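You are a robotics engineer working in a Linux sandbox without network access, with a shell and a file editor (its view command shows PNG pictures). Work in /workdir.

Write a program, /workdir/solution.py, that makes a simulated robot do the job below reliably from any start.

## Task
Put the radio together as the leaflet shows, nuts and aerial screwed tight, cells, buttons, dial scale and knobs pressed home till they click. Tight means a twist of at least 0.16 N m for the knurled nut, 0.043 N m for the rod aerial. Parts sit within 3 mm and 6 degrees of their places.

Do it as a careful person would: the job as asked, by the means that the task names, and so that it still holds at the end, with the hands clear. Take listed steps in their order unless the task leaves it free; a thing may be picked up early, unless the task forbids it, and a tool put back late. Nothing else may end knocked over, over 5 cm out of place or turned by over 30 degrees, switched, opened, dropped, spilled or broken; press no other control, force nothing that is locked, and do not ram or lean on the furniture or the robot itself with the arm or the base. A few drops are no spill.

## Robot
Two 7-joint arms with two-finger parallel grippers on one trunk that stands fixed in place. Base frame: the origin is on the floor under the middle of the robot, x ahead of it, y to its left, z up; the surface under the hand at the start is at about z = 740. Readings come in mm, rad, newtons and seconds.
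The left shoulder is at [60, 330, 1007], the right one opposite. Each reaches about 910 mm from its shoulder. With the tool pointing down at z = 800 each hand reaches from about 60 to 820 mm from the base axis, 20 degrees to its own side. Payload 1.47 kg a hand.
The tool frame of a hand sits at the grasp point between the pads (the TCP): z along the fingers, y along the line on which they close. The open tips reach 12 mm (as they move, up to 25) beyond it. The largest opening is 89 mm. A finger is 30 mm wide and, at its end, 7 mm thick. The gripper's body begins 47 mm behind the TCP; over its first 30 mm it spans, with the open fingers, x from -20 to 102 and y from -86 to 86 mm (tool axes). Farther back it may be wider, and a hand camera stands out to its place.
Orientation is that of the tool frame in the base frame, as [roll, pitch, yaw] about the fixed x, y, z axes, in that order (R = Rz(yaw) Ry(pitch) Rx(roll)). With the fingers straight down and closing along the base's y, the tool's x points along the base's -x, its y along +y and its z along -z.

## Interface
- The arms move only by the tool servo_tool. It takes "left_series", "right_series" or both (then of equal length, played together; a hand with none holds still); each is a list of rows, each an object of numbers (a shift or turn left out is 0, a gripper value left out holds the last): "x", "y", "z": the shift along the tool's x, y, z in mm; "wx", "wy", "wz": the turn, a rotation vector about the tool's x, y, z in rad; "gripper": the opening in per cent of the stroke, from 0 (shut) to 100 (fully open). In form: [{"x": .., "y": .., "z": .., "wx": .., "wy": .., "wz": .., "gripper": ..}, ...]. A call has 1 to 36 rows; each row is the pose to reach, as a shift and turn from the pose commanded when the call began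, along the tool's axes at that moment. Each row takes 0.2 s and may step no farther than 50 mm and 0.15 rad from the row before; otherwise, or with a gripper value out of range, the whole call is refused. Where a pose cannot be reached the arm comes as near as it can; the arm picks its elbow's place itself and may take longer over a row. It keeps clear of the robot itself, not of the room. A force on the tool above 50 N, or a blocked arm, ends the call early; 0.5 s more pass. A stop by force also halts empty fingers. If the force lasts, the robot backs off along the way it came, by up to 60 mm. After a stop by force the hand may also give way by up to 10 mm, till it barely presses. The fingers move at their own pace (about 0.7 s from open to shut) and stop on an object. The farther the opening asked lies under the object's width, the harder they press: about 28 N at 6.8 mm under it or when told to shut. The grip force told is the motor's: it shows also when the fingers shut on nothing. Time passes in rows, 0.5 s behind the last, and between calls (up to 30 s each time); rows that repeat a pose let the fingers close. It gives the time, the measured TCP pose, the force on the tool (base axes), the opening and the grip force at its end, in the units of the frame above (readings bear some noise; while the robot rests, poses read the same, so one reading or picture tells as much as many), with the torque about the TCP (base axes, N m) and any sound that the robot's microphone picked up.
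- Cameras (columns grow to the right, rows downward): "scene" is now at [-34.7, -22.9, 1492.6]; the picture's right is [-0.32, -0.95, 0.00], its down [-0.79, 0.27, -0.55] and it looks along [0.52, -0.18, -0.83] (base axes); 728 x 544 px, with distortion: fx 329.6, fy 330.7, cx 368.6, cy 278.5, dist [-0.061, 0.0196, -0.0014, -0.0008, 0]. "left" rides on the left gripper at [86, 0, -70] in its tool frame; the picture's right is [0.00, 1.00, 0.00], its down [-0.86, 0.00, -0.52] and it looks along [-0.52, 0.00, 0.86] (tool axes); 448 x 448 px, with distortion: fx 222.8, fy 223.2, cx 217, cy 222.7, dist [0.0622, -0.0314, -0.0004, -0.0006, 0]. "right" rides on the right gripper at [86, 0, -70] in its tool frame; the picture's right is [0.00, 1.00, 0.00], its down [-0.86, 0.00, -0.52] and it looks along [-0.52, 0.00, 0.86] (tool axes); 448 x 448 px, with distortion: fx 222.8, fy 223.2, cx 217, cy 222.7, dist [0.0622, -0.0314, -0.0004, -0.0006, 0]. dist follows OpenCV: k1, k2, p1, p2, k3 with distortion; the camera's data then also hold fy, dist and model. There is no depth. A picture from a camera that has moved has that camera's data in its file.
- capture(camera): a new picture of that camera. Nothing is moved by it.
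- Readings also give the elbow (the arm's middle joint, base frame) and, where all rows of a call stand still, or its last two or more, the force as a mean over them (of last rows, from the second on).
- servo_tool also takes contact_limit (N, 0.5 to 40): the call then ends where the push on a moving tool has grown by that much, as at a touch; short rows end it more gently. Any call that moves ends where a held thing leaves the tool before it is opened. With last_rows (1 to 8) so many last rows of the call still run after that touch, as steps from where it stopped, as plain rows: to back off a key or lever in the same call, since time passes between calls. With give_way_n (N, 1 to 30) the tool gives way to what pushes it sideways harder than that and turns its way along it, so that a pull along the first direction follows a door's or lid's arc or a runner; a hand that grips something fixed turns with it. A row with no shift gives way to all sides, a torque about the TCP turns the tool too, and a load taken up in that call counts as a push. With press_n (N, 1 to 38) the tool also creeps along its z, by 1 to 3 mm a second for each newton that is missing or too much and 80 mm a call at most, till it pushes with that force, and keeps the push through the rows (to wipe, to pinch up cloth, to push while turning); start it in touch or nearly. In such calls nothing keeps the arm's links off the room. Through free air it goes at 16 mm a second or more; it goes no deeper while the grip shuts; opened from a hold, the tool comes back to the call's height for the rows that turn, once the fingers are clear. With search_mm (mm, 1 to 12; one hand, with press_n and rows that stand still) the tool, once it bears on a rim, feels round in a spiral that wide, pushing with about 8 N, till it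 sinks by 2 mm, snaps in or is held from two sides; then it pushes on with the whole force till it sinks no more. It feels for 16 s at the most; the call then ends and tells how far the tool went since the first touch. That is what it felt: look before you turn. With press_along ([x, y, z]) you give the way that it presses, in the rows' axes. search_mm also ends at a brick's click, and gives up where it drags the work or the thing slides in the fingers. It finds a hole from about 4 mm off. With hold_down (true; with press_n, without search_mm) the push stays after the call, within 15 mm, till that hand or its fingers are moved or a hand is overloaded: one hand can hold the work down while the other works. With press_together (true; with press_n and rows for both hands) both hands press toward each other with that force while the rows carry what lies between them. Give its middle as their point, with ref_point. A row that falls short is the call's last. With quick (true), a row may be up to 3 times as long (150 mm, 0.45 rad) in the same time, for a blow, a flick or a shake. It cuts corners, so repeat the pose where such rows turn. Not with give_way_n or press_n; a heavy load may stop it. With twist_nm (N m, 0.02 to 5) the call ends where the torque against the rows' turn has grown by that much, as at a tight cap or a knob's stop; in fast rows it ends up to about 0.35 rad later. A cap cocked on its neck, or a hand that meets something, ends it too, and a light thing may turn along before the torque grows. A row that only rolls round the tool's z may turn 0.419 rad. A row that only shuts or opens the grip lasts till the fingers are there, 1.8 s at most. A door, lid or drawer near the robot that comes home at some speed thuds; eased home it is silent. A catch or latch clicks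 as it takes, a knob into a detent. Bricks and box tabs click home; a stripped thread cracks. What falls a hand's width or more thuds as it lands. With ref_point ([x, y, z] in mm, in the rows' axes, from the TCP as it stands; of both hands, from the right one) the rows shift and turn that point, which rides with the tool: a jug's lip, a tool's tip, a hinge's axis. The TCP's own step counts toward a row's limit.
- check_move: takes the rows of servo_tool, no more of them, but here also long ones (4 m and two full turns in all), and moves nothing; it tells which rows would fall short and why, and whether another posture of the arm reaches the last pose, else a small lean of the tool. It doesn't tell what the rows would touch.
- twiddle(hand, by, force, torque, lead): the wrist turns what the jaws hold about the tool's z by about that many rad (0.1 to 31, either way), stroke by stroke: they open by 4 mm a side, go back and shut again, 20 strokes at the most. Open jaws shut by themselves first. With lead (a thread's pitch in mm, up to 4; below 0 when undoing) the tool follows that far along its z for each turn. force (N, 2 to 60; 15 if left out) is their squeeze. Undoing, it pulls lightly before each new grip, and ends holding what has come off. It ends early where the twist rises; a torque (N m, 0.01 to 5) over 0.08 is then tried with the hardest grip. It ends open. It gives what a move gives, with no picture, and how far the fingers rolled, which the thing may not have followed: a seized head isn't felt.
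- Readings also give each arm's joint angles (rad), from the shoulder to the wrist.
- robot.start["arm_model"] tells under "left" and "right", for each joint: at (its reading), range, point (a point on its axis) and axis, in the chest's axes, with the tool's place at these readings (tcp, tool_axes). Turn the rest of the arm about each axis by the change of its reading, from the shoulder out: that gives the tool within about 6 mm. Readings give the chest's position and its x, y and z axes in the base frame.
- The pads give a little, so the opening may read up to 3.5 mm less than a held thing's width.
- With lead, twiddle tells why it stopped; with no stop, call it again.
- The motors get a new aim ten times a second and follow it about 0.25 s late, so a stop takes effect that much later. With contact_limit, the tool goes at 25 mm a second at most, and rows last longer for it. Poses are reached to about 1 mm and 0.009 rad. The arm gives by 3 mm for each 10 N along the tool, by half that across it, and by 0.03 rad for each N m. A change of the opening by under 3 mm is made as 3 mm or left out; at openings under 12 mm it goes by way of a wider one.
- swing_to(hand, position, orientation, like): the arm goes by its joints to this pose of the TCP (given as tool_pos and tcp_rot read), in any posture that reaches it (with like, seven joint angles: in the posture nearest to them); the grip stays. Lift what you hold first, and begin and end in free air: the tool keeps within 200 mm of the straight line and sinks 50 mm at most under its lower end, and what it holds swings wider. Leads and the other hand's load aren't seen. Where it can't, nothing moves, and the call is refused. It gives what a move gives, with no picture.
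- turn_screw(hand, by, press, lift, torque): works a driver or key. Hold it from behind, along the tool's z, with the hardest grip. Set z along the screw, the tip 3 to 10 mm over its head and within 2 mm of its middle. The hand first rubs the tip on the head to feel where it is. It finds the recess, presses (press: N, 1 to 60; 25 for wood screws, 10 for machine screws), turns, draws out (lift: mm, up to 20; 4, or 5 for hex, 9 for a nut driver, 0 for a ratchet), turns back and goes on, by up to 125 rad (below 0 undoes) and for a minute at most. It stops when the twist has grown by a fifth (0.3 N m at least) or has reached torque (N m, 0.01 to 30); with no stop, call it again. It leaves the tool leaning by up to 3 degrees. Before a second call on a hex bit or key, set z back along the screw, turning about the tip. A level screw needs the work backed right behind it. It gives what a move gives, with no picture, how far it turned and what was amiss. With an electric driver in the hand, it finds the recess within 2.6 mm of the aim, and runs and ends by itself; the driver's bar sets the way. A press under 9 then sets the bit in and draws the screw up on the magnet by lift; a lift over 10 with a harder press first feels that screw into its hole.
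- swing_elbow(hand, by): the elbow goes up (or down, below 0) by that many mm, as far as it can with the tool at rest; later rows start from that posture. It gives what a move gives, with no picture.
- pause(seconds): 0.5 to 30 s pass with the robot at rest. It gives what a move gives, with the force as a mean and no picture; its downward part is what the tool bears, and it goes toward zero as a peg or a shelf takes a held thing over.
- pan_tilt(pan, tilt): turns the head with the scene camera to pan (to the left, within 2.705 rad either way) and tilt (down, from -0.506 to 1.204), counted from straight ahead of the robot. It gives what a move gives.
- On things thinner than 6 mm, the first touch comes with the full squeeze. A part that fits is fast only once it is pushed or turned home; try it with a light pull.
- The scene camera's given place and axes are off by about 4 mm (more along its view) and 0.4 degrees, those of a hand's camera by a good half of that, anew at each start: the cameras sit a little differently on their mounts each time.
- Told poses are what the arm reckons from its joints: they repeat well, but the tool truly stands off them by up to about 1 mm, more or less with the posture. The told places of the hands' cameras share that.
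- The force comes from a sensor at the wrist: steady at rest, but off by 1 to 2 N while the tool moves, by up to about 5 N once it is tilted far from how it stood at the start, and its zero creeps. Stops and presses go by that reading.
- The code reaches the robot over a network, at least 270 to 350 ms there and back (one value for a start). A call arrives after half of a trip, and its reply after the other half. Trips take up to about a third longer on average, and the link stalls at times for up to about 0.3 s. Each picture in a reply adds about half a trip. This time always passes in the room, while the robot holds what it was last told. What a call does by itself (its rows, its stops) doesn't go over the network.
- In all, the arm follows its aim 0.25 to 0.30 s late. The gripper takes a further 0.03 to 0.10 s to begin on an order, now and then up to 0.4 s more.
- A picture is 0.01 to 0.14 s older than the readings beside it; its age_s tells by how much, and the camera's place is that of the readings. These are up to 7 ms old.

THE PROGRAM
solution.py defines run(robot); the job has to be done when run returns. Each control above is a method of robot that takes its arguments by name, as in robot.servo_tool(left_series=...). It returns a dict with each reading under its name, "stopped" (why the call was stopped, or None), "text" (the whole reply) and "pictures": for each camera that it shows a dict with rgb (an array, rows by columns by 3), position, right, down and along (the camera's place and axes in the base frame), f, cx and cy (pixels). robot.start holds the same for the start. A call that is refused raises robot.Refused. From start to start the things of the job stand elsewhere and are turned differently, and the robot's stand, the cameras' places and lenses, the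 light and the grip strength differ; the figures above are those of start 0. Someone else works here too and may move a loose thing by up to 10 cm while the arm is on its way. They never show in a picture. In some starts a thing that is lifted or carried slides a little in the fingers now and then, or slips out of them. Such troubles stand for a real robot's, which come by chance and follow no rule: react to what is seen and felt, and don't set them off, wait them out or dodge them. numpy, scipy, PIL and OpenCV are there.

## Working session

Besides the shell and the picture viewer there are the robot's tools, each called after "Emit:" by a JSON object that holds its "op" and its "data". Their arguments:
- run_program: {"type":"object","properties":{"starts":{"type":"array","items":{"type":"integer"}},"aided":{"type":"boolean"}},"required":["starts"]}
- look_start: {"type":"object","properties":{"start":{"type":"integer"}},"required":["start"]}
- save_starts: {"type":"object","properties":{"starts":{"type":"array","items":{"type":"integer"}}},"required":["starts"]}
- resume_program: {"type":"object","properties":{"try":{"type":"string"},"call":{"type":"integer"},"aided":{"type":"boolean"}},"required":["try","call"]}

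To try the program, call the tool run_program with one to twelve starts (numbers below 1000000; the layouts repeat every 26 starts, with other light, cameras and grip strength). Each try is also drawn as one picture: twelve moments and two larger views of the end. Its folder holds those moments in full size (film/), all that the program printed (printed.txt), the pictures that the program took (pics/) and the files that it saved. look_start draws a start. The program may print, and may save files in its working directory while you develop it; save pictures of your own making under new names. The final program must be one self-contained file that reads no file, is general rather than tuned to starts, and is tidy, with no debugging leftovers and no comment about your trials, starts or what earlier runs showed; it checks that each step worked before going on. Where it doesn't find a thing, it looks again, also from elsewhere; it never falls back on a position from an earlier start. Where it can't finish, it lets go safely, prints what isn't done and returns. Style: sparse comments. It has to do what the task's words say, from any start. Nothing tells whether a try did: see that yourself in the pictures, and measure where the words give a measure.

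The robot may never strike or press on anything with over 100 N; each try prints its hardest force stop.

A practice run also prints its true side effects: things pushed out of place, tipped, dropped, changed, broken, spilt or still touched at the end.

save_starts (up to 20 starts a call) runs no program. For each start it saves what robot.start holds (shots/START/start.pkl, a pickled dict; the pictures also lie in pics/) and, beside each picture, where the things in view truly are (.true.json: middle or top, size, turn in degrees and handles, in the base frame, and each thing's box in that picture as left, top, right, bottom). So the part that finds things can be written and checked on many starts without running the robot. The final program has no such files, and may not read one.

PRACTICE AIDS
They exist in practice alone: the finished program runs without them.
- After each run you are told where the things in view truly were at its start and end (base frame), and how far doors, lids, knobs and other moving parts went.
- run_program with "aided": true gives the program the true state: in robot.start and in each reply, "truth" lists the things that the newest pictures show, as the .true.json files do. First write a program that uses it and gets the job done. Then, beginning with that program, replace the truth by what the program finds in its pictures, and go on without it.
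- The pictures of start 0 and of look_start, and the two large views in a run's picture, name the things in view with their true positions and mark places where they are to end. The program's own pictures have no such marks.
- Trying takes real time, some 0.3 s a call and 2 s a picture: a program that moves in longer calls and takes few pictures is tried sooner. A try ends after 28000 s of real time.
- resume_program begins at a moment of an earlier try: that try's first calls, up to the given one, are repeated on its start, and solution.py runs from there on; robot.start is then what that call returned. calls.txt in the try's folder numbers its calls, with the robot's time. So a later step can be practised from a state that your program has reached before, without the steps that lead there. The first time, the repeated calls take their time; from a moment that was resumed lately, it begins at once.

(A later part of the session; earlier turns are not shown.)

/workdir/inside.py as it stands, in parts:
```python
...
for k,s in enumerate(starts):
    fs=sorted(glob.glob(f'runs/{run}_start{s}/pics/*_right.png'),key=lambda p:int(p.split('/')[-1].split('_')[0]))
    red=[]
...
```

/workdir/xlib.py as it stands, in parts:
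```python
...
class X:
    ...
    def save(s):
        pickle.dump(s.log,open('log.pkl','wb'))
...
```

View /workdir/tmp/a.png

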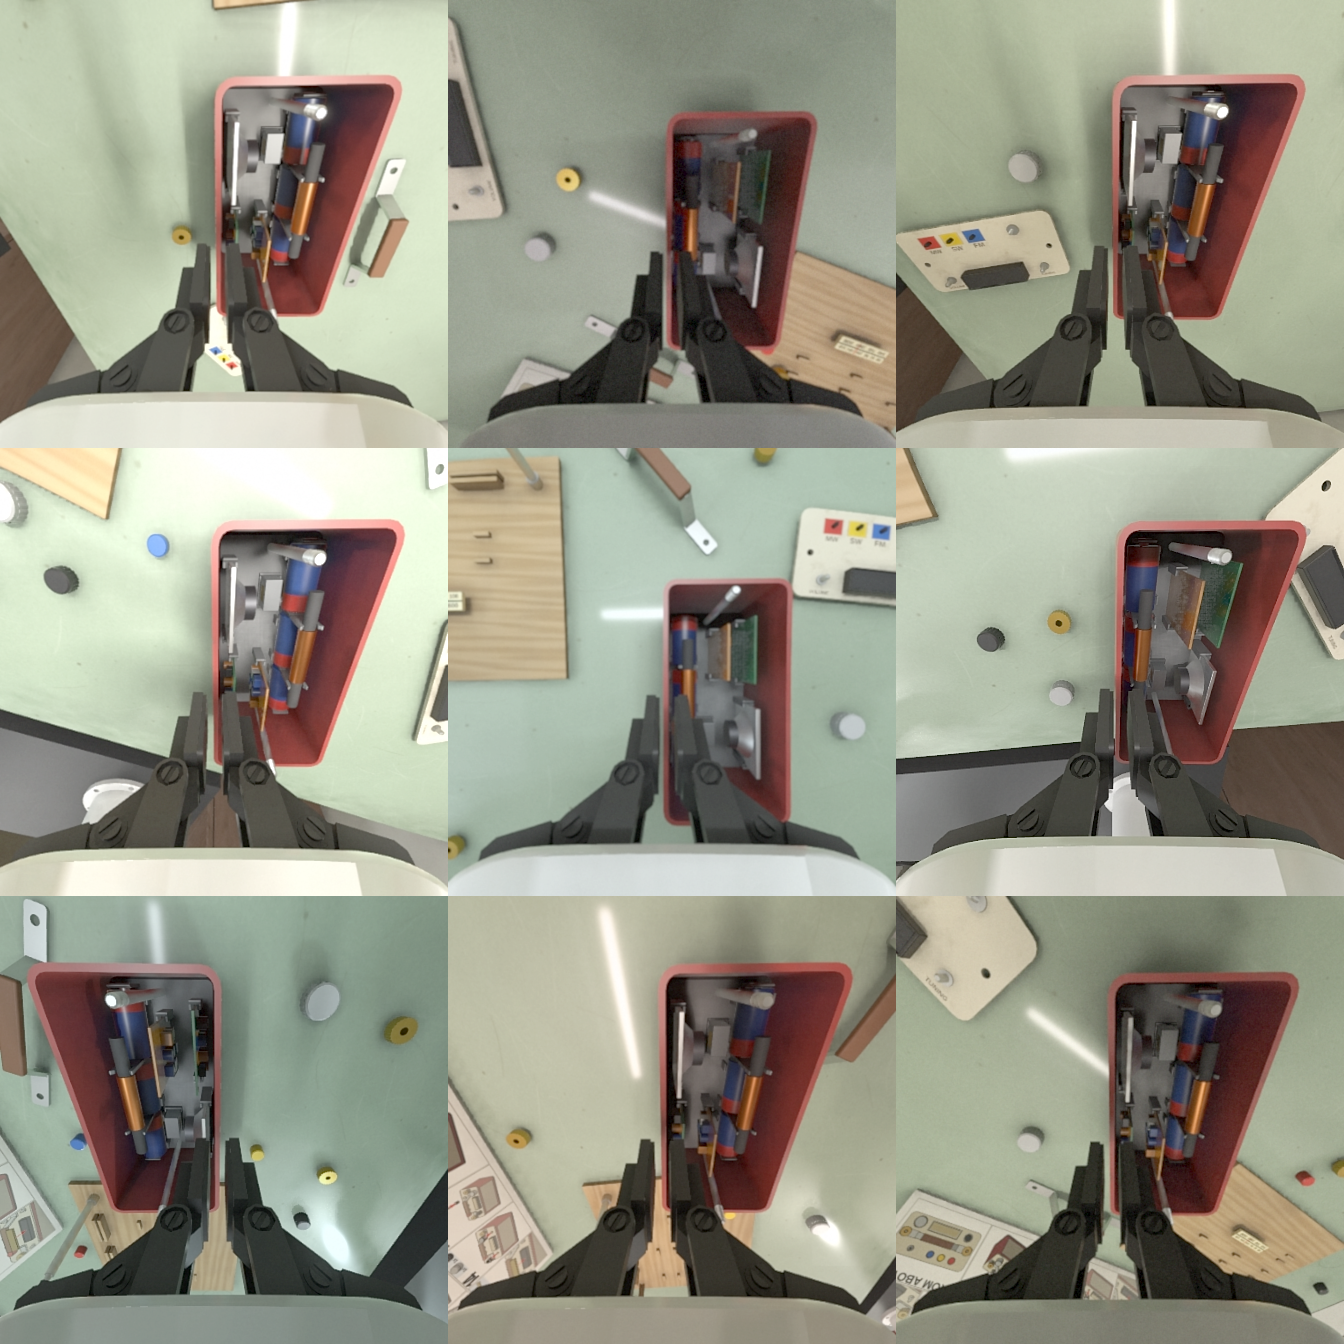

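Emit:
{"op": "run_program", "data": {"starts": [151,152,153,154,155,156,157,158,159]}}

```text
start 151: the program ran to its end; ended at 1819 s after 797 calls; force stops 0; side effects: none; picture: runs/063_start151/film.png
truly, at the start (base frame, mm): radio chassis middle [490.0, -260.0, 796.0], turned 179.0 degrees; transformer middle [702.0, -76.0, 755.0], turned -146.0 degrees; square speaker middle [369.0, -89.0, 750.0], turned -161.0 degrees; amplifier board middle [654.0, -13.0, 783.0], turned -90.0 degrees; tuner board middle [655.0, -89.0, 778.0], turned -90.0 degrees; ferrite rod middle [822.0, 122.0, 746.0], turned -176.0 degrees; radio cabinet middle [670.0, -639.0, 784.0], turned -72.0 degrees; control panel middle [432.0, -588.0, 750.0], turned 5.0 degrees; carrying handle middle [626.0, -321.0, 758.0], turned -88.0 degrees; radio cell middle [363.0, -5.0, 753.0], turned -84.0 degrees; radio cell middle [590.0, 212.0, 753.0], turned 94.0 degrees; radio cell middle [490.0, -385.0, 753.0], turned -174.0 degrees; knurled nut middle [638.0, 109.0, 754.0], turned -55.0 degrees; knurled nut middle [390.0, -394.0, 746.0], turned 103.0 degrees; red band button middle [634.0, 68.0, 754.0], turned 21.0 degrees; yellow band button middle [364.0, -188.0, 746.0], turned 80.0 degrees
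truly, at the end (base frame, mm): radio chassis middle [483.0, -264.0, 796.0], turned 172.0 degrees; radio cabinet middle [483.0, -264.0, 790.0], turned 172.0 degrees; control panel middle [483.0, -263.0, 839.0], turned 172.0 degrees; carrying handle middle [483.0, -263.0, 856.0], turned 172.0 degrees; knurled nut middle [409.0, -253.0, 848.0], turned 49.0 degrees; knurled nut middle [558.0, -274.0, 848.0], turned 81.0 degrees; red band button middle [533.0, -300.0, 845.0], turned 120.0 degrees; yellow band button middle [507.0, -296.0, 845.0], turned 55.0 degrees; blue band button middle [481.0, -292.0, 845.0], turned 47.0 degrees; volume knob middle [547.0, -244.0, 847.0], turned -37.0 degrees; tuning knob middle [428.0, -227.0, 847.0], turned -173.0 degrees; dial scale middle [487.0, -236.0, 850.0], turned 172.0 degrees; rod aerial middle [436.0, -286.0, 895.0], turned -106.0 degrees; battery carton middle [455.0, 518.0, 748.0], turned -95.0 degrees; brown return box right front ear middle [438.0, 615.0, 741.0], turned to -0.0 degrees (shut 90.0, open 0.0); earphone case middle [580.0, 513.0, 750.0], turned -90.0 degrees
truly, parts that move: brown return box right front ear turns from 90 (shut) to 0 (open) degrees: -0 at the start, -0 to -0 on the way, -0 at the end
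cabinet: the cabinet has slipped out of the right hand
The radio is put together.

start 152: the program ran to its end; ended at 1665 s after 693 calls; force stops 0; side effects: none; picture: runs/063_start152/film.png
truly, at the start (base frame, mm): radio chassis middle [561.0, -285.0, 796.0], turned -92.0 degrees; transformer middle [478.0, -128.0, 759.0], turned 164.0 degrees; square speaker middle [841.0, 80.0, 750.0], turned 65.0 degrees; amplifier board middle [654.0, -13.0, 783.0], turned -90.0 degrees; tuner board middle [655.0, -89.0, 778.0], turned -90.0 degrees; ferrite rod middle [713.0, 198.0, 746.0], turned -7.0 degrees; radio cabinet middle [721.0, -552.0, 784.0], turned 158.0 degrees; control panel middle [436.0, -506.0, 750.0], turned 79.0 degrees; carrying handle middle [720.0, -139.0, 758.0], turned 90.0 degrees; radio cell middle [670.0, -323.0, 753.0], turned 99.0 degrees; radio cell middle [298.0, -264.0, 753.0], turned 92.0 degrees; radio cell middle [312.0, 1.0, 753.0], turned -175.0 degrees; knurled nut middle [729.0, 88.0, 746.0], turned 8.0 degrees; knurled nut middle [435.0, -252.0, 746.0], turned -51.0 degrees; red band button middle [478.0, -267.0, 746.0], turned -14.0 degrees; yellow band button middle [479.0, -221.0, 746.0], turned 32.0 degrees
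truly, at the end (base frame, mm): radio chassis middle [557.0, -288.0, 796.0], turned -94.0 degrees; radio cabinet middle [556.0, -288.0, 790.0], turned -94.0 degrees; control panel middle [556.0, -288.0, 839.0], turned -94.0 degrees; carrying handle middle [556.0, -289.0, 856.0], turned 86.0 degrees; knurled nut middle [552.0, -363.0, 848.0], turned -76.0 degrees; knurled nut middle [561.0, -214.0, 848.0], turned -84.0 degrees; red band button middle [588.0, -236.0, 845.0], turned 173.0 degrees; volume knob middle [532.0, -227.0, 847.0], turned 92.0 degrees; tuning knob middle [524.0, -346.0, 847.0], turned 146.0 degrees; dial scale middle [528.0, -287.0, 850.0], turned -94.0 degrees; rod aerial middle [582.0, -334.0, 895.0], turned -98.0 degrees; battery carton middle [455.0, 518.0, 748.0], turned -95.0 degrees; brown return box right front ear middle [438.0, 615.0, 741.0], turned to -0.0 degrees (shut 90.0, open 0.0); earphone case middle [580.0, 513.0, 750.0], turned -90.0 degrees; brown return box right side middle [528.0, 615.0, 741.0], turned to 0.0 degrees (shut 90.0, open 0.0); brown return box inner wall middle [390.0, 728.0, 741.0], turned to 0.0 degrees (shut 90.0, open 0.0)
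truly, parts that move: brown return box right front ear turns from 90 (shut) to 0 (open) degrees: -0 at the start, -0 to -0 on the way, -0 at the end; brown return box right side turns from 90 (shut) to 0 (open) degrees: 0 at the start, 0 to 0 on the way, 0 at the end; brown return box inner wall turns from 90 (shut) to 0 (open) degrees: 0 at the start, 0 to 0 on the way, 0 at the end
The radio is put together.

start 153: the program ran to its end; ended at 1764 s after 775 calls; force stops 0; side effects: none; picture: runs/063_start153/film.png
truly, at the start (base frame, mm): radio chassis middle [548.0, -310.0, 796.0], turned -89.0 degrees; transformer middle [411.0, -165.0, 751.0], turned -37.0 degrees; square speaker middle [496.0, -35.0, 757.0], turned 53.0 degrees; amplifier board middle [704.0, -13.0, 783.0], turned -90.0 degrees; tuner board middle [705.0, -89.0, 778.0], turned -90.0 degrees; ferrite rod middle [701.0, 181.0, 746.0], turned -49.0 degrees; radio cabinet middle [654.0, -517.0, 784.0], turned 109.0 degrees; control panel middle [403.0, -504.0, 750.0], turned 26.0 degrees; carrying handle middle [669.0, -303.0, 758.0], turned -107.0 degrees; radio cell middle [642.0, -129.0, 761.0], turned 10.0 degrees; radio cell middle [351.0, -65.0, 753.0], turned 16.0 degrees; radio cell middle [850.0, 65.0, 753.0], turned -99.0 degrees; knurled nut middle [747.0, -365.0, 746.0], turned 67.0 degrees; knurled nut middle [610.0, 34.0, 754.0], turned 160.0 degrees; red band button middle [595.0, -192.0, 746.0], turned 121.0 degrees; yellow band button middle [441.0, 123.0, 746.0], turned 2.0 degrees
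truly, at the end (base frame, mm): radio chassis middle [545.0, -312.0, 796.0], turned -91.0 degrees; ferrite rod middle [570.0, -312.0, 797.0], turned 88.0 degrees; radio cabinet middle [545.0, -312.0, 790.0], turned -91.0 degrees; control panel middle [545.0, -312.0, 839.0], turned -91.0 degrees; carrying handle middle [545.0, -312.0, 856.0], turned -91.0 degrees; knurled nut middle [547.0, -237.0, 848.0], turned 90.0 degrees; knurled nut middle [543.0, -387.0, 848.0], turned 108.0 degrees; red band button middle [575.0, -259.0, 845.0], turned 30.0 degrees; yellow band button middle [575.0, -285.0, 845.0], turned -50.0 degrees; volume knob middle [518.0, -252.0, 847.0], turned -166.0 degrees; tuning knob middle [516.0, -372.0, 847.0], turned 147.0 degrees; dial scale middle [517.0, -312.0, 850.0], turned -91.0 degrees; rod aerial middle [573.0, -357.0, 895.0], turned 97.0 degrees; battery carton middle [505.0, 518.0, 748.0], turned -95.0 degrees; brown return box right front ear middle [488.0, 615.0, 741.0], turned to -0.0 degrees (shut 90.0, open 0.0)
truly, parts that move: brown return box right front ear turns from 90 (shut) to 0 (open) degrees: -0 at the start, -0 to -0 on the way, -0 at the end
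The radio is put together.

start 154: the program ran to its end; ended at 1689 s after 740 calls; force stops 0; side effects: none; picture: runs/063_start154/film.png
truly, at the start (base frame, mm): radio chassis middle [447.0, -328.0, 796.0], turned -10.0 degrees; transformer middle [660.0, 136.0, 751.0], turned 37.0 degrees; square speaker middle [575.0, -169.0, 758.0], turned 109.0 degrees; amplifier board middle [654.0, -63.0, 783.0], turned -90.0 degrees; tuner board middle [655.0, -139.0, 778.0], turned -90.0 degrees; ferrite rod middle [360.0, -222.0, 746.0], turned 20.0 degrees; radio cabinet middle [639.0, -585.0, 784.0], turned -85.0 degrees; control panel middle [468.0, -589.0, 750.0], turned -123.0 degrees; carrying handle middle [656.0, -373.0, 758.0], turned 85.0 degrees; radio cell middle [589.0, 66.0, 761.0], turned 32.0 degrees; radio cell middle [374.0, -52.0, 753.0], turned -20.0 degrees; radio cell middle [755.0, -29.0, 753.0], turned -111.0 degrees; knurled nut middle [596.0, -421.0, 746.0], turned 8.0 degrees; knurled nut middle [361.0, -416.0, 746.0], turned 1.0 degrees; red band button middle [835.0, -128.0, 746.0], turned 97.0 degrees; yellow band button middle [384.0, 144.0, 746.0], turned -116.0 degrees
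truly, at the end (base frame, mm): radio chassis middle [447.0, -326.0, 796.0], turned -9.0 degrees; square speaker middle [406.0, -345.0, 780.0], turned -99.0 degrees; amplifier board middle [483.0, -339.0, 786.0], turned -9.0 degrees; tuner board middle [482.0, -364.0, 781.0], turned -9.0 degrees; ferrite rod middle [452.0, -301.0, 797.0], turned -9.0 degrees; radio cabinet middle [447.0, -326.0, 790.0], turned -9.0 degrees; control panel middle [447.0, -326.0, 839.0], turned -9.0 degrees; carrying handle middle [447.0, -326.0, 856.0], turned -9.0 degrees; radio cell middle [451.0, -301.0, 764.0], turned -9.0 degrees; radio cell middle [399.0, -293.0, 764.0], turned -9.0 degrees; radio cell middle [503.0, -310.0, 764.0], turned -9.0 degrees; knurled nut middle [521.0, -338.0, 848.0], turned -13.0 degrees; knurled nut middle [373.0, -314.0, 848.0], turned 73.0 degrees; red band button middle [399.0, -289.0, 845.0], turned 0.0 degrees; yellow band button middle [424.0, -293.0, 845.0], turned -86.0 degrees; blue band button middle [450.0, -297.0, 845.0], turned 115.0 degrees
transformer: the transformer has slipped out of the right hand
transformer: the transformer has slipped out of the right hand
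The radio is put together.

start 155: the program ran to its end; ended at 1672 s after 801 calls; force stops 1, the hardest at 50 N; side effects: none; picture: runs/063_start155/film.png
truly, at the start (base frame, mm): radio chassis middle [542.0, -290.0, 796.0], turned 98.0 degrees; transformer middle [551.0, 18.0, 759.0], turned 142.0 degrees; square speaker middle [832.0, 93.0, 750.0], turned -45.0 degrees; amplifier board middle [654.0, -13.0, 783.0], turned -90.0 degrees; tuner board middle [655.0, -89.0, 778.0], turned -90.0 degrees; ferrite rod middle [403.0, -251.0, 746.0], turned -41.0 degrees; radio cabinet middle [756.0, -553.0, 784.0], turned 33.0 degrees; control panel middle [466.0, -598.0, 750.0], turned 125.0 degrees; carrying handle middle [638.0, -348.0, 758.0], turned -87.0 degrees; radio cell middle [724.0, -214.0, 753.0], turned 147.0 degrees; radio cell middle [392.0, 81.0, 753.0], turned 58.0 degrees; radio cell middle [476.0, -4.0, 761.0], turned -63.0 degrees; knurled nut middle [491.0, 126.0, 750.0], turned 96.0 degrees; knurled nut middle [376.0, -330.0, 746.0], turned -69.0 degrees; red band button middle [370.0, -68.0, 746.0], turned 100.0 degrees; yellow band button middle [728.0, 121.0, 746.0], turned 160.0 degrees
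truly, at the end (base frame, mm): radio chassis middle [577.0, -280.0, 796.0], turned 100.0 degrees; square speaker middle [608.0, -314.0, 780.0], turned 100.0 degrees; amplifier board middle [578.0, -242.0, 786.0], turned 100.0 degrees; tuner board middle [602.0, -236.0, 781.0], turned 100.0 degrees; radio cabinet middle [577.0, -281.0, 790.0], turned 100.0 degrees; control panel middle [484.0, -293.0, 750.0], turned 100.0 degrees; carrying handle middle [331.0, 241.0, 758.0], turned 60.0 degrees; knurled nut middle [491.0, 126.0, 750.0], turned 93.0 degrees; knurled nut middle [301.0, -119.0, 746.0], turned -39.0 degrees; red band button middle [370.0, -68.0, 746.0], turned 100.0 degrees; yellow band button middle [728.0, 121.0, 746.0], turned 160.0 degrees; blue band button middle [584.0, 91.0, 754.0], turned 130.0 degrees; volume knob middle [530.0, 208.0, 748.0], turned -20.0 degrees; tuning knob middle [361.0, 30.0, 748.0], turned -141.0 degrees; dial scale middle [532.0, -41.0, 758.0], turned -90.0 degrees; rod aerial middle [656.0, -149.0, 802.0], turned -90.0 degrees
transformer: the transformer has slipped out of the right hand
rod: the fingers found 0.0 mm, not the rod
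rod: the right hand met something over the rod
cabinet: the cabinet has slipped out of the right hand
panel: the panel has slipped out of the right hand
panel: the fingers found 0.0 mm, not the panel
panel: the fingers found 3.3 mm, not the panel
panel: the fingers found 3.6 mm, not the panel
panel: the fingers found 0.0 mm, not the panel
panel: the fingers found 3.9 mm, not the panel
panel: the fingers found 3.3 mm, not the panel
panel: the fingers found 3.9 mm, not the panel
panel: the fingers found 0.0 mm, not the panel
panel: the fingers found 0.0 mm, not the panel
panel: the fingers found 0.0 mm, not the panel
panel: the right hand met something over the panel
the panel could not be fitted
Not done: panel, handle, nut, nut, red button, yellow button, blue button, dial scale, volume knob, tuning knob, aerial

start 156: the program ran to its end; ended at 1693 s after 706 calls; force stops 0; side effects: none; picture: runs/063_start156/film.png
truly, at the start (base frame, mm): radio chassis middle [556.0, -286.0, 796.0], turned -90.0 degrees; transformer middle [701.0, 112.0, 755.0], turned -24.0 degrees; square speaker middle [278.0, -59.0, 750.0], turned -140.0 degrees; amplifier board middle [654.0, -13.0, 783.0], turned -90.0 degrees; tuner board middle [655.0, -89.0, 778.0], turned -90.0 degrees; ferrite rod middle [534.0, 65.0, 754.0], turned -90.0 degrees; radio cabinet middle [683.0, -545.0, 784.0], turned -123.0 degrees; control panel middle [489.0, -553.0, 750.0], turned 86.0 degrees; carrying handle middle [645.0, -295.0, 758.0], turned -90.0 degrees; radio cell middle [759.0, 71.0, 753.0], turned 39.0 degrees; radio cell middle [374.0, 96.0, 753.0], turned 59.0 degrees; radio cell middle [620.0, 113.0, 761.0], turned -40.0 degrees; knurled nut middle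 [710.0, -271.0, 746.0], turned 161.0 degrees; knurled nut middle [405.0, -104.0, 746.0], turned 156.0 degrees; red band button middle [602.0, -67.0, 754.0], turned -171.0 degrees; yellow band button middle [708.0, -129.0, 746.0], turned -19.0 degrees
truly, at the end (base frame, mm): radio chassis middle [553.0, -284.0, 796.0], turned -90.0 degrees; radio cabinet middle [553.0, -284.0, 790.0], turned -90.0 degrees; control panel middle [553.0, -284.0, 839.0], turned -90.0 degrees; carrying handle middle [554.0, -284.0, 856.0], turned -90.0 degrees; radio cell middle [578.0, -284.0, 764.0], turned -90.0 degrees; knurled nut middle [553.0, -209.0, 848.0], turned 142.0 degrees; knurled nut middle [554.0, -359.0, 848.0], turned 98.0 degrees; red band button middle [582.0, -229.0, 845.0], turned 129.0 degrees; yellow band button middle [582.0, -255.0, 845.0], turned -3.0 degrees; volume knob middle [525.0, -224.0, 847.0], turned 139.0 degrees; tuning knob middle [526.0, -344.0, 847.0], turned -177.0 degrees; dial scale middle [525.0, -284.0, 850.0], turned -89.0 degrees; rod aerial middle [583.0, -327.0, 895.0], turned -97.0 degrees; battery carton middle [455.0, 518.0, 748.0], turned -95.0 degrees; brown return box right front ear middle [438.0, 615.0, 741.0], turned to -0.0 degrees (shut 90.0, open 0.0); earphone case middle [580.0, 513.0, 750.0], turned -90.0 degrees
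truly, parts that move: brown return box right front ear turns from 90 (shut) to 0 (open) degrees: -0 at the start, -0 to -0 on the way, -0 at the end
The radio is put together.

start 157: the program ran to its end; ended at 1556 s after 672 calls; force stops 0; side effects: none; picture: runs/063_start157/film.png
truly, at the start (base frame, mm): radio chassis middle [440.0, -455.0, 796.0], turned -162.0 degrees; transformer middle [705.0, -51.0, 751.0], turned 3.0 degrees; square speaker middle [755.0, 3.0, 750.0], turned 37.0 degrees; amplifier board middle [654.0, -113.0, 783.0], turned -90.0 degrees; tuner board middle [655.0, -189.0, 778.0], turned -90.0 degrees; ferrite rod middle [739.0, -244.0, 746.0], turned -79.0 degrees; radio cabinet middle [657.0, -698.0, 784.0], turned -41.0 degrees; control panel middle [382.0, -668.0, 750.0], turned -138.0 degrees; carrying handle middle [654.0, -407.0, 758.0], turned -94.0 degrees; radio cell middle [335.0, -75.0, 753.0], turned -140.0 degrees; radio cell middle [606.0, -231.0, 761.0], turned 173.0 degrees; radio cell middle [593.0, 103.0, 753.0], turned -7.0 degrees; knurled nut middle [704.0, -118.0, 746.0], turned 39.0 degrees; knurled nut middle [476.0, 52.0, 746.0], turned 94.0 degrees; red band button middle [330.0, -8.0, 746.0], turned 137.0 degrees; yellow band button middle [515.0, -11.0, 754.0], turned -126.0 degrees
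truly, at the end (base frame, mm): radio chassis middle [434.0, -456.0, 796.0], turned -163.0 degrees; square speaker middle [463.0, -421.0, 780.0], turned 107.0 degrees; amplifier board middle [395.0, -459.0, 786.0], turned -163.0 degrees; radio cabinet middle [434.0, -455.0, 790.0], turned -164.0 degrees; control panel middle [434.0, -456.0, 839.0], turned -164.0 degrees; carrying handle middle [433.0, -456.0, 856.0], turned 17.0 degrees; knurled nut middle [505.0, -434.0, 848.0], turned -175.0 degrees; knurled nut middle [362.0, -477.0, 848.0], turned 27.0 degrees; red band button middle [494.0, -468.0, 845.0], turned 15.0 degrees; yellow band button middle [469.0, -476.0, 845.0], turned 114.0 degrees; blue band button middle [444.0, -483.0, 845.0], turned 79.0 degrees; volume knob middle [483.0, -412.0, 847.0], turned -158.0 degrees; tuning knob middle [368.0, -446.0, 847.0], turned -14.0 degrees; dial scale middle [426.0, -429.0, 850.0], turned -164.0 degrees; rod aerial middle [400.0, -496.0, 895.0], turned -100.0 degrees; battery carton middle [455.0, 418.0, 748.0], turned -95.0 degrees
The radio is put together.

start 158: the program ran to its end; ended at 1699 s after 761 calls; force stops 0; side effects: none; picture: runs/063_start158/film.png
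truly, at the start (base frame, mm): radio chassis middle [501.0, -410.0, 796.0], turned -136.0 degrees; transformer middle [425.0, -288.0, 751.0], turned -162.0 degrees; square speaker middle [738.0, 25.0, 750.0], turned 171.0 degrees; amplifier board middle [654.0, -63.0, 783.0], turned -90.0 degrees; tuner board middle [655.0, -139.0, 778.0], turned -90.0 degrees; ferrite rod middle [590.0, -97.0, 754.0], turned 123.0 degrees; radio cabinet middle [764.0, -614.0, 784.0], turned -153.0 degrees; control panel middle [515.0, -677.0, 750.0], turned -174.0 degrees; carrying handle middle [647.0, -429.0, 758.0], turned -97.0 degrees; radio cell middle [572.0, 57.0, 761.0], turned 12.0 degrees; radio cell middle [537.0, 142.0, 753.0], turned -81.0 degrees; radio cell middle [704.0, 108.0, 753.0], turned -43.0 degrees; knurled nut middle [713.0, -351.0, 746.0], turned -113.0 degrees; knurled nut middle [329.0, -208.0, 746.0], turned 90.0 degrees; red band button middle [602.0, -186.0, 754.0], turned 52.0 degrees; yellow band button middle [691.0, -239.0, 746.0], turned 46.0 degrees
truly, at the end (base frame, mm): radio chassis middle [495.0, -416.0, 796.0], turned -138.0 degrees; square speaker middle [507.0, -372.0, 780.0], turned 42.0 degrees; amplifier board middle [462.0, -436.0, 786.0], turned -138.0 degrees; radio cabinet middle [495.0, -416.0, 790.0], turned -138.0 degrees; control panel middle [496.0, -416.0, 839.0], turned -138.0 degrees; carrying handle middle [495.0, -416.0, 856.0], turned 42.0 degrees; radio cell middle [473.0, -470.0, 764.0], turned -137.0 degrees; knurled nut middle [551.0, -365.0, 848.0], turned -112.0 degrees; knurled nut middle [440.0, -466.0, 848.0], turned 33.0 degrees; red band button middle [555.0, -401.0, 845.0], turned -16.0 degrees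; blue band button middle [517.0, -436.0, 845.0], turned -170.0 degrees; volume knob middle [521.0, -355.0, 847.0], turned 44.0 degrees; tuning knob middle [433.0, -436.0, 847.0], turned -34.0 degrees; dial scale middle [477.0, -395.0, 850.0], turned -138.0 degrees; rod aerial middle [483.0, -467.0, 895.0], turned -117.0 degrees; battery carton middle [455.0, 468.0, 748.0], turned -95.0 degrees
The radio is put together.

start 159: the program ran to its end; ended at 1621 s after 680 calls; force stops 0; side effects: none; picture: runs/063_start159/film.png
truly, at the start (base frame, mm): radio chassis middle [529.0, -405.0, 796.0], turned -86.0 degrees; transformer middle [701.0, -392.0, 751.0], turned -133.0 degrees; square speaker middle [551.0, 13.0, 758.0], turned -154.0 degrees; amplifier board middle [654.0, -113.0, 783.0], turned -90.0 degrees; tuner board middle [655.0, -189.0, 778.0], turned -90.0 degrees; ferrite rod middle [798.0, -27.0, 746.0], turned 81.0 degrees; radio cabinet middle [704.0, -672.0, 784.0], turned -103.0 degrees; control panel middle [387.0, -711.0, 750.0], turned 10.0 degrees; carrying handle middle [645.0, -467.0, 758.0], turned -78.0 degrees; radio cell middle [752.0, -46.0, 753.0], turned 101.0 degrees; radio cell middle [316.0, 10.0, 753.0], turned 7.0 degrees; radio cell middle [535.0, -265.0, 761.0], turned 149.0 degrees; knurled nut middle [478.0, -95.0, 754.0], turned 171.0 degrees; knurled nut middle [404.0, -195.0, 746.0], turned 49.0 degrees; red band button middle [381.0, -22.0, 746.0], turned -15.0 degrees; yellow band button middle [405.0, 37.0, 746.0], turned -32.0 degrees
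truly, at the end (base frame, mm): radio chassis middle [529.0, -405.0, 796.0], turned -88.0 degrees; square speaker middle [503.0, -368.0, 780.0], turned -178.0 degrees; radio cabinet middle [529.0, -405.0, 790.0], turned -88.0 degrees; control panel middle [529.0, -405.0, 839.0], turned -88.0 degrees; carrying handle middle [529.0, -405.0, 856.0], turned -88.0 degrees; radio cell middle [555.0, -457.0, 764.0], turned -88.0 degrees; knurled nut middle [531.0, -480.0, 848.0], turned 97.0 degrees; knurled nut middle [526.0, -330.0, 848.0], turned 14.0 degrees; red band button middle [557.0, -350.0, 845.0], turned -48.0 degrees; yellow band button middle [557.0, -376.0, 845.0], turned -78.0 degrees; volume knob middle [499.0, -346.0, 847.0], turned -69.0 degrees; tuning knob middle [503.0, -466.0, 847.0], turned -3.0 degrees; dial scale middle [501.0, -406.0, 850.0], turned -89.0 degrees; rod aerial middle [560.0, -448.0, 895.0], turned -116.0 degrees; battery carton middle [455.0, 418.0, 748.0], turned -95.0 degrees; brown return box right front ear middle [438.0, 515.0, 741.0], turned to -0.0 degrees (shut 90.0, open 0.0)
truly, parts that move: brown return box right front ear turns from 90 (shut) to 0 (open) degrees: -0 at the start, -0 to -0 on the way, -0 at the end
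The radio is put together.
```

View /workdir/runs/063_start155/film.png

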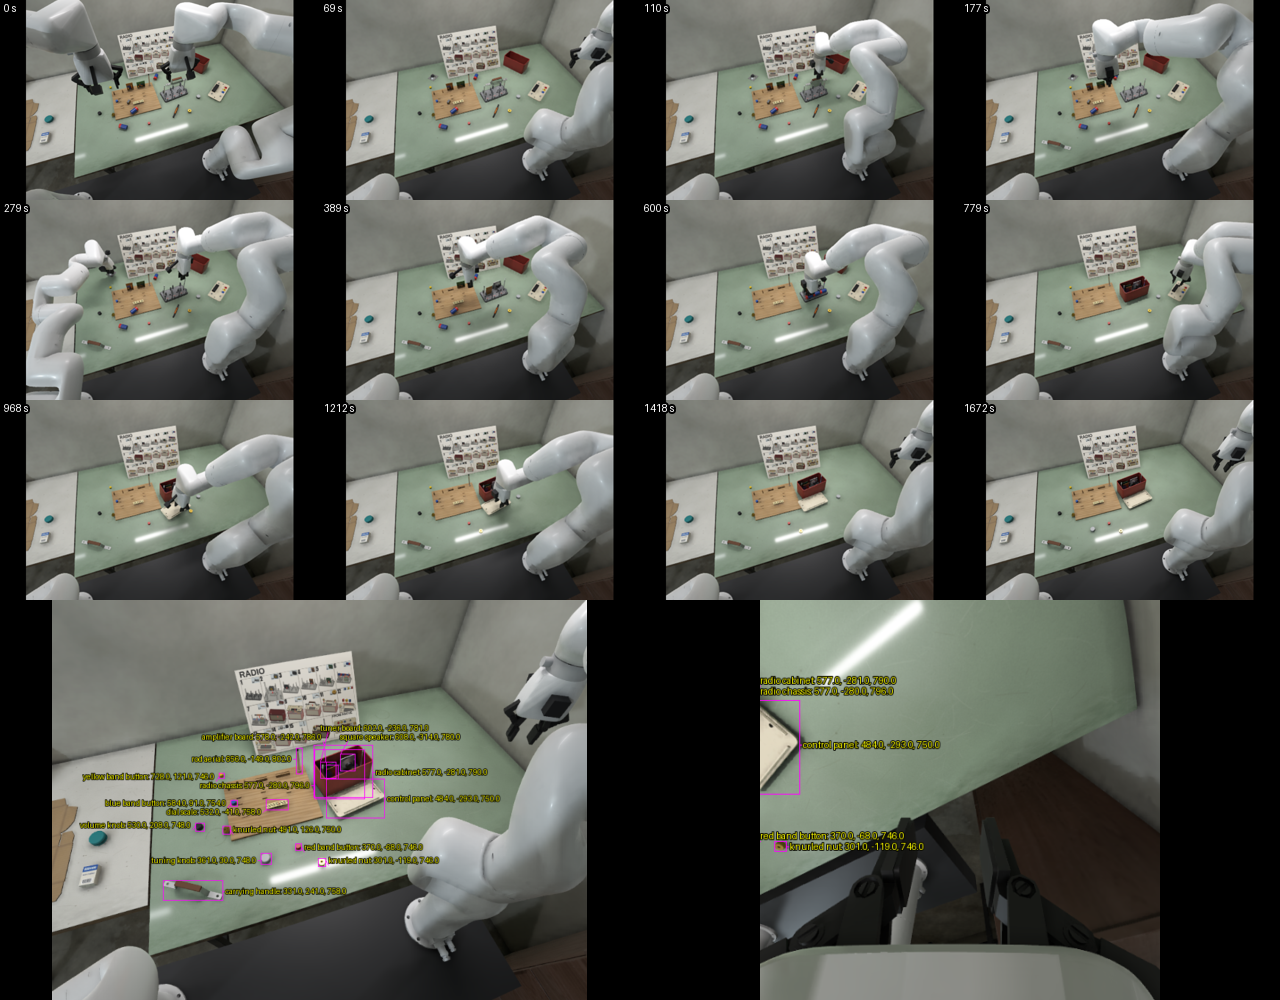

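```bash
cd /workdir && cp solution.py tmp/final_063.py; ls runs/063_start155; grep -v -E '(servo_tool|swing_to|pause|capture)$' runs/063_start155/calls.txt | head; ls runs/063_start155/pics/*_right.png | sed 's/.*\///; s/_right.png//' | sort -n | tr '\n' ' '; cat src/80_steps.py
```

```text
calls.txt
film
film.png
pics
printed.txt
solution.py
000 004 006 009 011 014 016 018 021 037 040 043 048 055 057 075 077 100 102 104 106 109 111 113 115 133 135 143 147 152 177 179 189 192 199 202 204 206 215 218 227 232 237 239 247 251 258 262 265 273 276 296 298 308 311 328 330 340 343 363 365 373 376 378 386 388 390 394 396 406 409 415 417 420 423 433 435 438 440 448 451 457 462 465 476 479 483 485 491 493 495 497 518 520 522 524 529 531 539 541 543 545 554 556 558 560 562 564 566 568 582 584 602 607 611 613 632 635 639 641 649 651 653 655 658 660 669 671 675 677 681 683 692 694 696 698 700 702 704 706 728 730 732 734 736 740 742 749 751 765 767 775 777 779 781 785 787 805 810 813 815 836 838 841 846 849 851 854 858 # ---------------------------------------------------------------- the leaflet

def spins(axis, count):
    return [turn(axis, 360 * k / count) for k in range(count)]


def holding(tip, width, azimuths=(0, 180), pitches=(0,)):
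    """Tool poses in a part's frame that put the fingertips at a point."""
    return [tool_pose(tip, a, p) @ pose((0, 0, -fingertip(width))) for a in azimuths for p in pitches]


SYMMETRY = {'transformer': [A @ B for A in spins(Z, 2) for B in (np.eye(4), pose(21.8 * Z) @ turn(X, 180))],
            'handle': spins(Z, 2), 'speaker': spins(Z, 4), 'cell': spins(X, 36),
            'rod': [A @ B for A in spins(Z, 2) for B in spins(X, 36)], **{kind: spins(Z, 24) for kind in ROUND}}
DIAMETERS = {'red button': 16, 'yellow button': 16, 'blue button': 16, 'volume knob': 22, 'tuning knob': 28}
# Parts that are large enough for both hands at once: lying the wrong way, they are turned in the air.
PASSED = ('speaker', *BOARDS, 'handle', 'dial scale', 'aerial')

# Where a part can be pinched to move it about: the middle, the closing axis, the width and how deep the tips may go.
PINCHES = {
    'transformer': [((0, 0, 13), Y, 13, 7), ((0, 0, 13), X, 24, 7)],
    'speaker': [((0, 0, 17), turn(Z, a)[:3, 0], 26.2, 3.7) for a in (0, 22, 45, 67)] + [((0, -19, 1.3), X, 58, 7)],
    'amplifier': [((0, 0, z), X, 44, 7) for z in (14, 30, 52)] + [((0, 0, 35), Z, 70, 7), ((0, -5, 35), X, 31, 4), ((0, -5, 35), Z, 31, 4)],
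    'tuner': [((0, 0, z), X, 56, 7) for z in (12, 24, 44)] + [((0, 0, 30), Z, 60, 7), ((0, -5, 30), X, 42.4, 4), ((0, -5, 30), Z, 19, 4)],
    'cell': [((0, 0, 0), Y, 25.2, 7), ((0, 0, 0), X, 49.6, 7)], 'rod': [((0, 0, 0), Y, 12.8, 2.4), ((39, 0, 0), Y, 10, 2.4)],
    'cabinet': [((x, s * 44.15, 80), Y, 3.7, 10) for s in SIDES for x in (0, -30, 30)] + [((s * 87.15, 0, z), X, 3.7, 16) for s in SIDES for z in (78, 10)],
    'panel': [((0, -28, 15.5), Y, 23.3, 5), ((0, -28, 15.5), X, 73.3, 5)],
    'handle': [((0, 0, 34), Y, 15.6, 7), ((68, 0, 2), Y, 16.2, 7), ((70, 0, 2), Z, 4, 6.5)],
    'nut': [((0, 0, 8.5), Y, 22, 5)], 'dial scale': [((0, 0, 1.75), X, 68, 3), ((0, 0, 1.75), Y, 18, 3)], 'aerial': [((0, 0, 27), Y, 9, 6)],
    **{kind: [((0, 0, 7), Y, width, 5.5)] for kind, width in DIAMETERS.items()}}


class Step:
    """A part's place on the chassis or the panel, how it is held on the way there and how it is made fast.

    The part first meets the radio at the height 'entry' over its seat; the hand lets go 'short' of the seat.
    A part that would hide the radio from the camera is first held that far toward its 'back'."""

    def __init__(self, kind, base, seat, width, holds, entry, finish='set', short=0, turns=(np.eye(4),), play=5, back=0):
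        self.kind, self.base, self.seat, self.width, self.holds = kind, base, seat, width, holds
        self.entry, self.finish, self.short, self.turns, self.play, self.back = entry, finish, short, turns, play, back
        self.thing, self.turned, self.urged, self.done = None, 0, False, False


def leaflet_steps():
    speaker = pose((-38, -35.35, 40)) @ turn(X, -90)
    cap = lambda kind, x, y, z, entry: Step(kind, 'panel', pose((x, y, z)), DIAMETERS[kind], holding((0, 3 * np.sign(y), 5), DIAMETERS[kind], (90, 270)), entry, 'press', 3, play=3.5)
    return [
        Step('transformer', 'chassis', pose((-42, 1, 11)), 13, holding((-4, 0, 14.5), 13, (0,)), 4, play=4),
        Step('speaker', 'chassis', speaker, 58, [inv(speaker) @ T for T in holding((-38, -34, 46), 58, (90, 270))], 31),
        Step('amplifier', 'chassis', pose((38, -3, 11)), 1.6, holding((0, 0, 54), 1.6), 26.5, play=7),
        Step('tuner', 'chassis', pose((40, -28, 11)), 1.6, holding((0, 0, 44), 1.6), 26.5, play=6),
        *(Step('cell', 'chassis', pose((x, 25, 23.6)), 25.2, holding((-x / 10, 0, -3), 25.2, {-53: (0,), 0: (0, 180), 53: (180,)}[x], (0, -9)), 51, 'press', 10, [turn(X, -14)], 4) for x in CELL_XS),
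        Step('rod', 'chassis', pose((0, 25, 56.6)), 12.8, holding((0, 0, -2.4), 12.8), 9),
        Step('cabinet', 'chassis', pose((0, 0, 6)), 3.7, [T for s in SIDES for T in holding((0, s * 44.15, 72), 3.7, pitches=(0, 15, 30))], 107),
        Step('panel', 'chassis', pose((0, 0, 88.8)), 23.3, holding((0, -28, 10.7), 23.3), 19, back=70),
        Step('handle', 'panel', pose((0, 0, 9.2)), 15.6, holding((0, 0, 28), 15.6), 15),
        *(Step('nut', 'panel', pose((x, 0, 12.9)), 22, holding((0, 0, 5.5), 22, (0,)), 11.3, 'screw', 6, spins(Z, 12)) for x in STUD_XS),
        *(cap(kind, x, 29, 10.2, 6.3) for kind, x in zip(CAPS, STEM_XS)),
        Step('dial scale', 'panel', pose((0, -28, 19.3)), 68, holding((0, 0, -0.5), 68, (90, 270)), 4, 'press', 2.5),
        cap('volume knob', -60, -28, 10, 10), cap('tuning knob', 60, -28, 10, 10),
        Step('aerial', 'panel', pose((44, 29, 11.3)), 9, holding((0, 0, 50), 9, (0,)), 7.7, 'screw', 5, spins(Z, 12))]


def leaning(tool):
    """Degrees by which a tool's fingers are off the plumb line."""
    return np.arccos(np.clip(-tool[2, 2], -1, 1)) / DEG


def grounded(thing, R):
    """The pose with these axes that puts a part's middle over the origin and its lowest point level with it."""
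    return pose(-R @ thing.shape.middle * (1, 1, 0) - Z * (thing.shape.corners @ R[2]).min(), R)


def ways_down(thing, grip):
    """The ways to set a held part down, best upright, each with its cost, the part's pose when let go and its pose at rest."""
    tool, ways = inv(grip), []
    y, tips = tool[:3, 1], apply(tool, box(-15.2, 15.2, -9, 9, 20, 24.5))
    if thing.kind in BOARDS and abs(y[1]) > 0.9:
        # Held by its faces, a board is stood down leaning, and sinks onto its back.
        return [(0, grounded(thing, rot(-0.5 * X)), grounded(thing, align(-Y, Z)))]
    for up, lean in itertools.product(UPS[thing.kind], (0, -10, 10, -20, 20, -32, 32)):
        if abs(up @ y) < 0.45 and (abs(lean) <= 20 or thing.kind in CAPS and up is Z):
            rest = align(up, Z)
            R = align(rest @ rot(y * lean * DEG) @ unit(up - y * (up @ y)), Z) @ rest
            if -31.5 < np.arctan2(R[2] @ tool[:3, 0], -R[2] @ tool[:3, 2]) / DEG < 61.5:
                T = grounded(thing, R)
                drop = max(0, -apply(T, tips)[:, 2].min() + 0.5)
                cost = (1 - up[2]) * (0.2 if thing.kind in PASSED else 6) + abs(lean) / 15 + drop / 1.5
                ways.append((cost, shifted(T, Z * drop), grounded(thing, rest)))
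    return sorted(ways, key=lambda way: way[0])


def loose_offers(thing):
    """Ways to pick a part up as it lies, with the fingers' low corner just over the ground or, for a thin part, on it."""
    offers, ground, tube = [], lowest(thing), thing.kind == 'cabinet'
    slants = [(degrees, 0) for degrees in (20, 35, 50, -12, -25) + (60, -30) * tube]
    for S, (middle, axis, width, depth), sign in itertools.product(SYMMETRY.get(thing.kind, [np.eye(4)]), PINCHES[thing.kind], SIDES):
        part = thing.pose @ S
        if thing.kind in BOARDS and middle[1] and part[2, 1] > -0.9:
            continue  # its components do not face up
        middle, y = apply(part, middle), sign * part[:3, :3] @ axis
        if abs(y[2]) > 0.45 or sign < 0 and thing.kind in ROUND or thing.kind in ROLLERS and axis is X and part[2, 2] < 0.99:
            continue
        down, thin = unit(y * y[2] - Z), middle[2] < ground + 3
        for (degrees, shift), reach in itertools.product([(0, 0), (0, 9), (0, -9)] + ([] if thin else slants), {depth, 2.4}):
            R, pitch = np.c_[np.cross(y, down), y, down] @ rot(Y * degrees * DEG), abs(degrees) * DEG
            height = middle[2] - ground - (-1.3 if thin else 1.4) - abs(y[2]) * (width / 2 + 7)
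            inside = min(reach, height / (np.cos(pitch) + np.sin(pitch)))
            aside = np.sign(degrees) * max(0, 15.2 - (height - inside * np.cos(pitch)) / np.sin(pitch)) if pitch else shift
            tool = pose(middle, R) @ pose((aside, 0, inside - fingertip(width)))
            ways = ways_down(thing, inv(tool) @ part) if inside > 0.5 and (not tube or abs(R[:, 2] @ part[:3, 2]) > 0.8) else []
            if ways:
                lever = np.linalg.norm((middle - thing.middle)[:2])
                offers.append((ways[0][0] + pitch + abs(shift) / 12 + 3 * abs(y[2]) + max(0, 4 - inside) / 2 + (depth - reach) / 10 + lever / 25, tool, part, width))
    return offers


def rough_offers(thing, square):
    """Ways to get just some of a part between the fingers, at every 30 degrees from a heading."""
    points, ground, offers = apply(thing.pose, thing.shape.face[:600]), lowest(thing), []
    for azimuth, pitch, shift in itertools.product(square + np.arange(0, 360, 30), (0, -6, -12, -25, 20, 35, 50), range(-40, 41, 4)):
        height = ground + 15.2 * abs(np.sin(pitch * DEG)) + (-1.0 if thing.middle[2] < ground + 3 else 1.0)
        tips = tool_pose(np.r_[thing.middle[:2], height] + turn(Z, azimuth)[:3, 0] * shift, azimuth, pitch)
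        x, y, z = apply(inv(tips), points).T
        y = y[(np.abs(x) < 15.2) & (z < 0)]
        if len(y) > 0.12 * len(points) and (width := np.ptp(y)) < STROKE - 8:
            offers.append((2 - 2 * len(y) / len(points), tips @ pose((0, y.min() + width / 2, -fingertip(width))), thing.pose, width))
    return offers


def sweeps(thing, way):
    """Poses of the shut fingers just behind a part from which, moved a level way, they take it along; each with its cost."""
    points, side, shut = apply(thing.pose, thing.shape.face[:200]) - thing.middle, np.cross(Z, way), fingers(0)
    behind = thing.middle + way * ((points @ way).min() - 20)
    shadow = behind + points - np.outer(points @ way - 3, way)
    for quarter, lean in itertools.product((0, 90, 180, 270), range(-50, 51, 10)):
        tool = turn(way, lean) @ tool_pose(0 * Z, heading(way) + quarter) @ pose(-fingertip(0) * Z)
        tool = shifted(tool, np.r_[behind[:2], lowest(thing) - apply(tool, shut.corners)[:, 2].min()])
        for T in (shifted(tool, side * aside + Z * height) for aside in range(-24, 25, 3) for height in (1, 5, 9)):
            met = points[shut.distance(apply(inv(T), shadow)) < 0] @ side
            if len(met) > 0.08 * len(points):
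                yield max(met.min(), -met.max(), -3) / 3 - 2 * len(met) / len(points), T


def meetings(step, seatings, grip, width):
    """The ways in which the right hand can join the left on a part: the cost, the hold and the part's symmetric turn."""
    left = apply(inv(grip), np.r_[WRIST.face, fingers(round(width + 16)).face[::2], fingers(round(width)).face[::2]])
    right = WRIST, fingers(round(step.width)), fingers(round(step.width + 18))
    return [(cost, hold, S) for cost, hold in seatings for S in SYMMETRY.get(step.kind, [np.eye(4)])[::1 + 2 * (step.kind in ROUND)]
            if all(shape.distance(apply(inv(S @ hold), left)).min() > 4 for shape in right)]
```

```bash
cd /workdir && grep -n "panel" src/[1-6]*.py | cut -c1-420; grep -n "FLAT\|UPS" src/*.py | cut -c1-260; sed -n '/^def search/,/^def judge/p' src/50_vision.py | head -70; python3 -c "
from PIL import Image
ims=[Image.open(f'runs/063_start155/pics/{n}_right.png') for n in ('457','462','465','476','479','483','485','491','497')]
W=Image.new('RGB',(448*3,448*3))
for k,i in enumerate(ims): W.paste(i,(448*(k%3),448*(k//3)))
W.save('tmp/a.png')"
```

```text
src/30_parts.py:41:def panel_solids():
src/30_parts.py:76:    'chassis': chassis_solids(), 'cabinet': cabinet_solids(), 'panel': panel_solids(), 'handle': handle_solids(), 'tray': tray_solids(),
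src/30_parts.py:105:DECKS = {'tray': 8, 'chassis': 11, 'panel': 9.2}
src/30_parts.py:115:       'cell': (Z, X), 'rod': (Z,), 'cabinet': (Z, Y, -Y), 'panel': (Z,), 'handle': (Z, Y, -Y, -Z), 'dial scale': (Z, -Z), 'aerial': (X, -X),
src/60_world.py:3:LARGE = ['tray', 'leaflet', 'cabinet', 'panel', 'chassis', 'handle']
src/30_parts.py:101:FLAT = ('chassis', 'tray', 'leaflet')
src/30_parts.py:114:UPS = {'transformer': (Z, X, -X, Y, -Y), 'speaker': (Z, -Z, np.array([0, 0.74, -0.67])), 'amplifier': (Y, -Y), 'tuner': (Y, -Y),
src/50_vision.py:404:    rests = np.array([align(up, Z) for up in (UPS[kind][0], *UPS[kind])] if lean else [np.eye(3)])
src/60_world.py:93:                if thing.kind in DECKS and thing.kind != kind and kind not in FLAT]
src/60_world.py:121:                found = search(thing.kind, views, self, inside, others, () if lean else hints, count, keep, lean * (thing.kind not in FLAT))
src/60_world.py:128:        if thing.kind not in FLAT and not racked(best):
src/80_steps.py:82:    for up, lean in itertools.product(UPS[thing.kind], (0, -10, 10, -20, 20, -32, 32)):
src/90_job.py:42:        for kind in FLAT:
def search(kind, views, world, inside, others, hints=(), count=1500, keep=6, lean=0.0):
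    """Candidates for a part with their qualities, best first."""
    shape = shape_of(kind)
    materials = [material for k, (_, material) in enumerate(SOLIDS[kind]) if k == 0 or material == 'label']
    poses = np.concatenate([resting_poses(kind, material, views, world, inside, count, lean) for material in materials])
    size, upright = shape.radius, not lean and (shape.radius > 95 or kind in BOARDS)
    chosen = list(hints)
    if len(poses):
        merit = sum(view.score(shape, poses, 60)[0] for view in views)
        middles = poses[:, :3, :3] @ shape.middle + poses[:, :3, 3]
        while len(chosen) < keep + len(hints) and merit.max() > 0:
            best = merit.argmax()
            chosen.append(poses[best])
            near = np.linalg.norm(middles - middles[best], axis=1) < size
            merit[near] *= 0.6
            merit[near & (np.einsum('nij,ij->n', poses[:, :3, :3], poses[best, :3, :3]) > 2.7)] = 0
    showing = [view for view in views if any(view.shows(T[:3, 3], size) for T in chosen)]
    if not showing:
        return []
    tilt = 0 if upright else lean / 2
    poses = climb(shape, np.array(chosen), showing, (size / 6, size / 6, 8 * tilt, tilt, tilt, 0.25), *((11, 30, 500) if upright else (7, 40, 200)))
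    found = []

    def weigh(T, tilt):
        thing = Thing(kind, T)
        if colour_fit(thing, views)[0] > -0.5 and not any(np.abs(apply(T, shape.corners) - apply(U.pose, shape.corners)).max() < 1.5 for U in found):
            settle(thing, views, others, tilt)
            sunk = world.ground(apply(thing.pose, shape.corners), kind, thing.middle[2]) - apply(thing.pose, shape.corners)[:, 2]
            top = world.ground(thing.middle, kind)
            thing.quality *= np.clip(1.1 - sunk.max() / 20, 0, 1) * (thing.middle[2] > top - 5 if top > ALOFT else sunk.max() > -22)
            found.append(thing)
            found.sort(key=lambda find: -find.quality)

    for T in [*hints, *poses]:
        weigh(T, 0 if upright else tilt + 0.05)
    for _ in range(6 if lean and found else 0):
        weigh(scatter(found[0].pose[None], shape, np.repeat((1 + size / 50, 0.07), 3))[0], 0.3)
    return found
```

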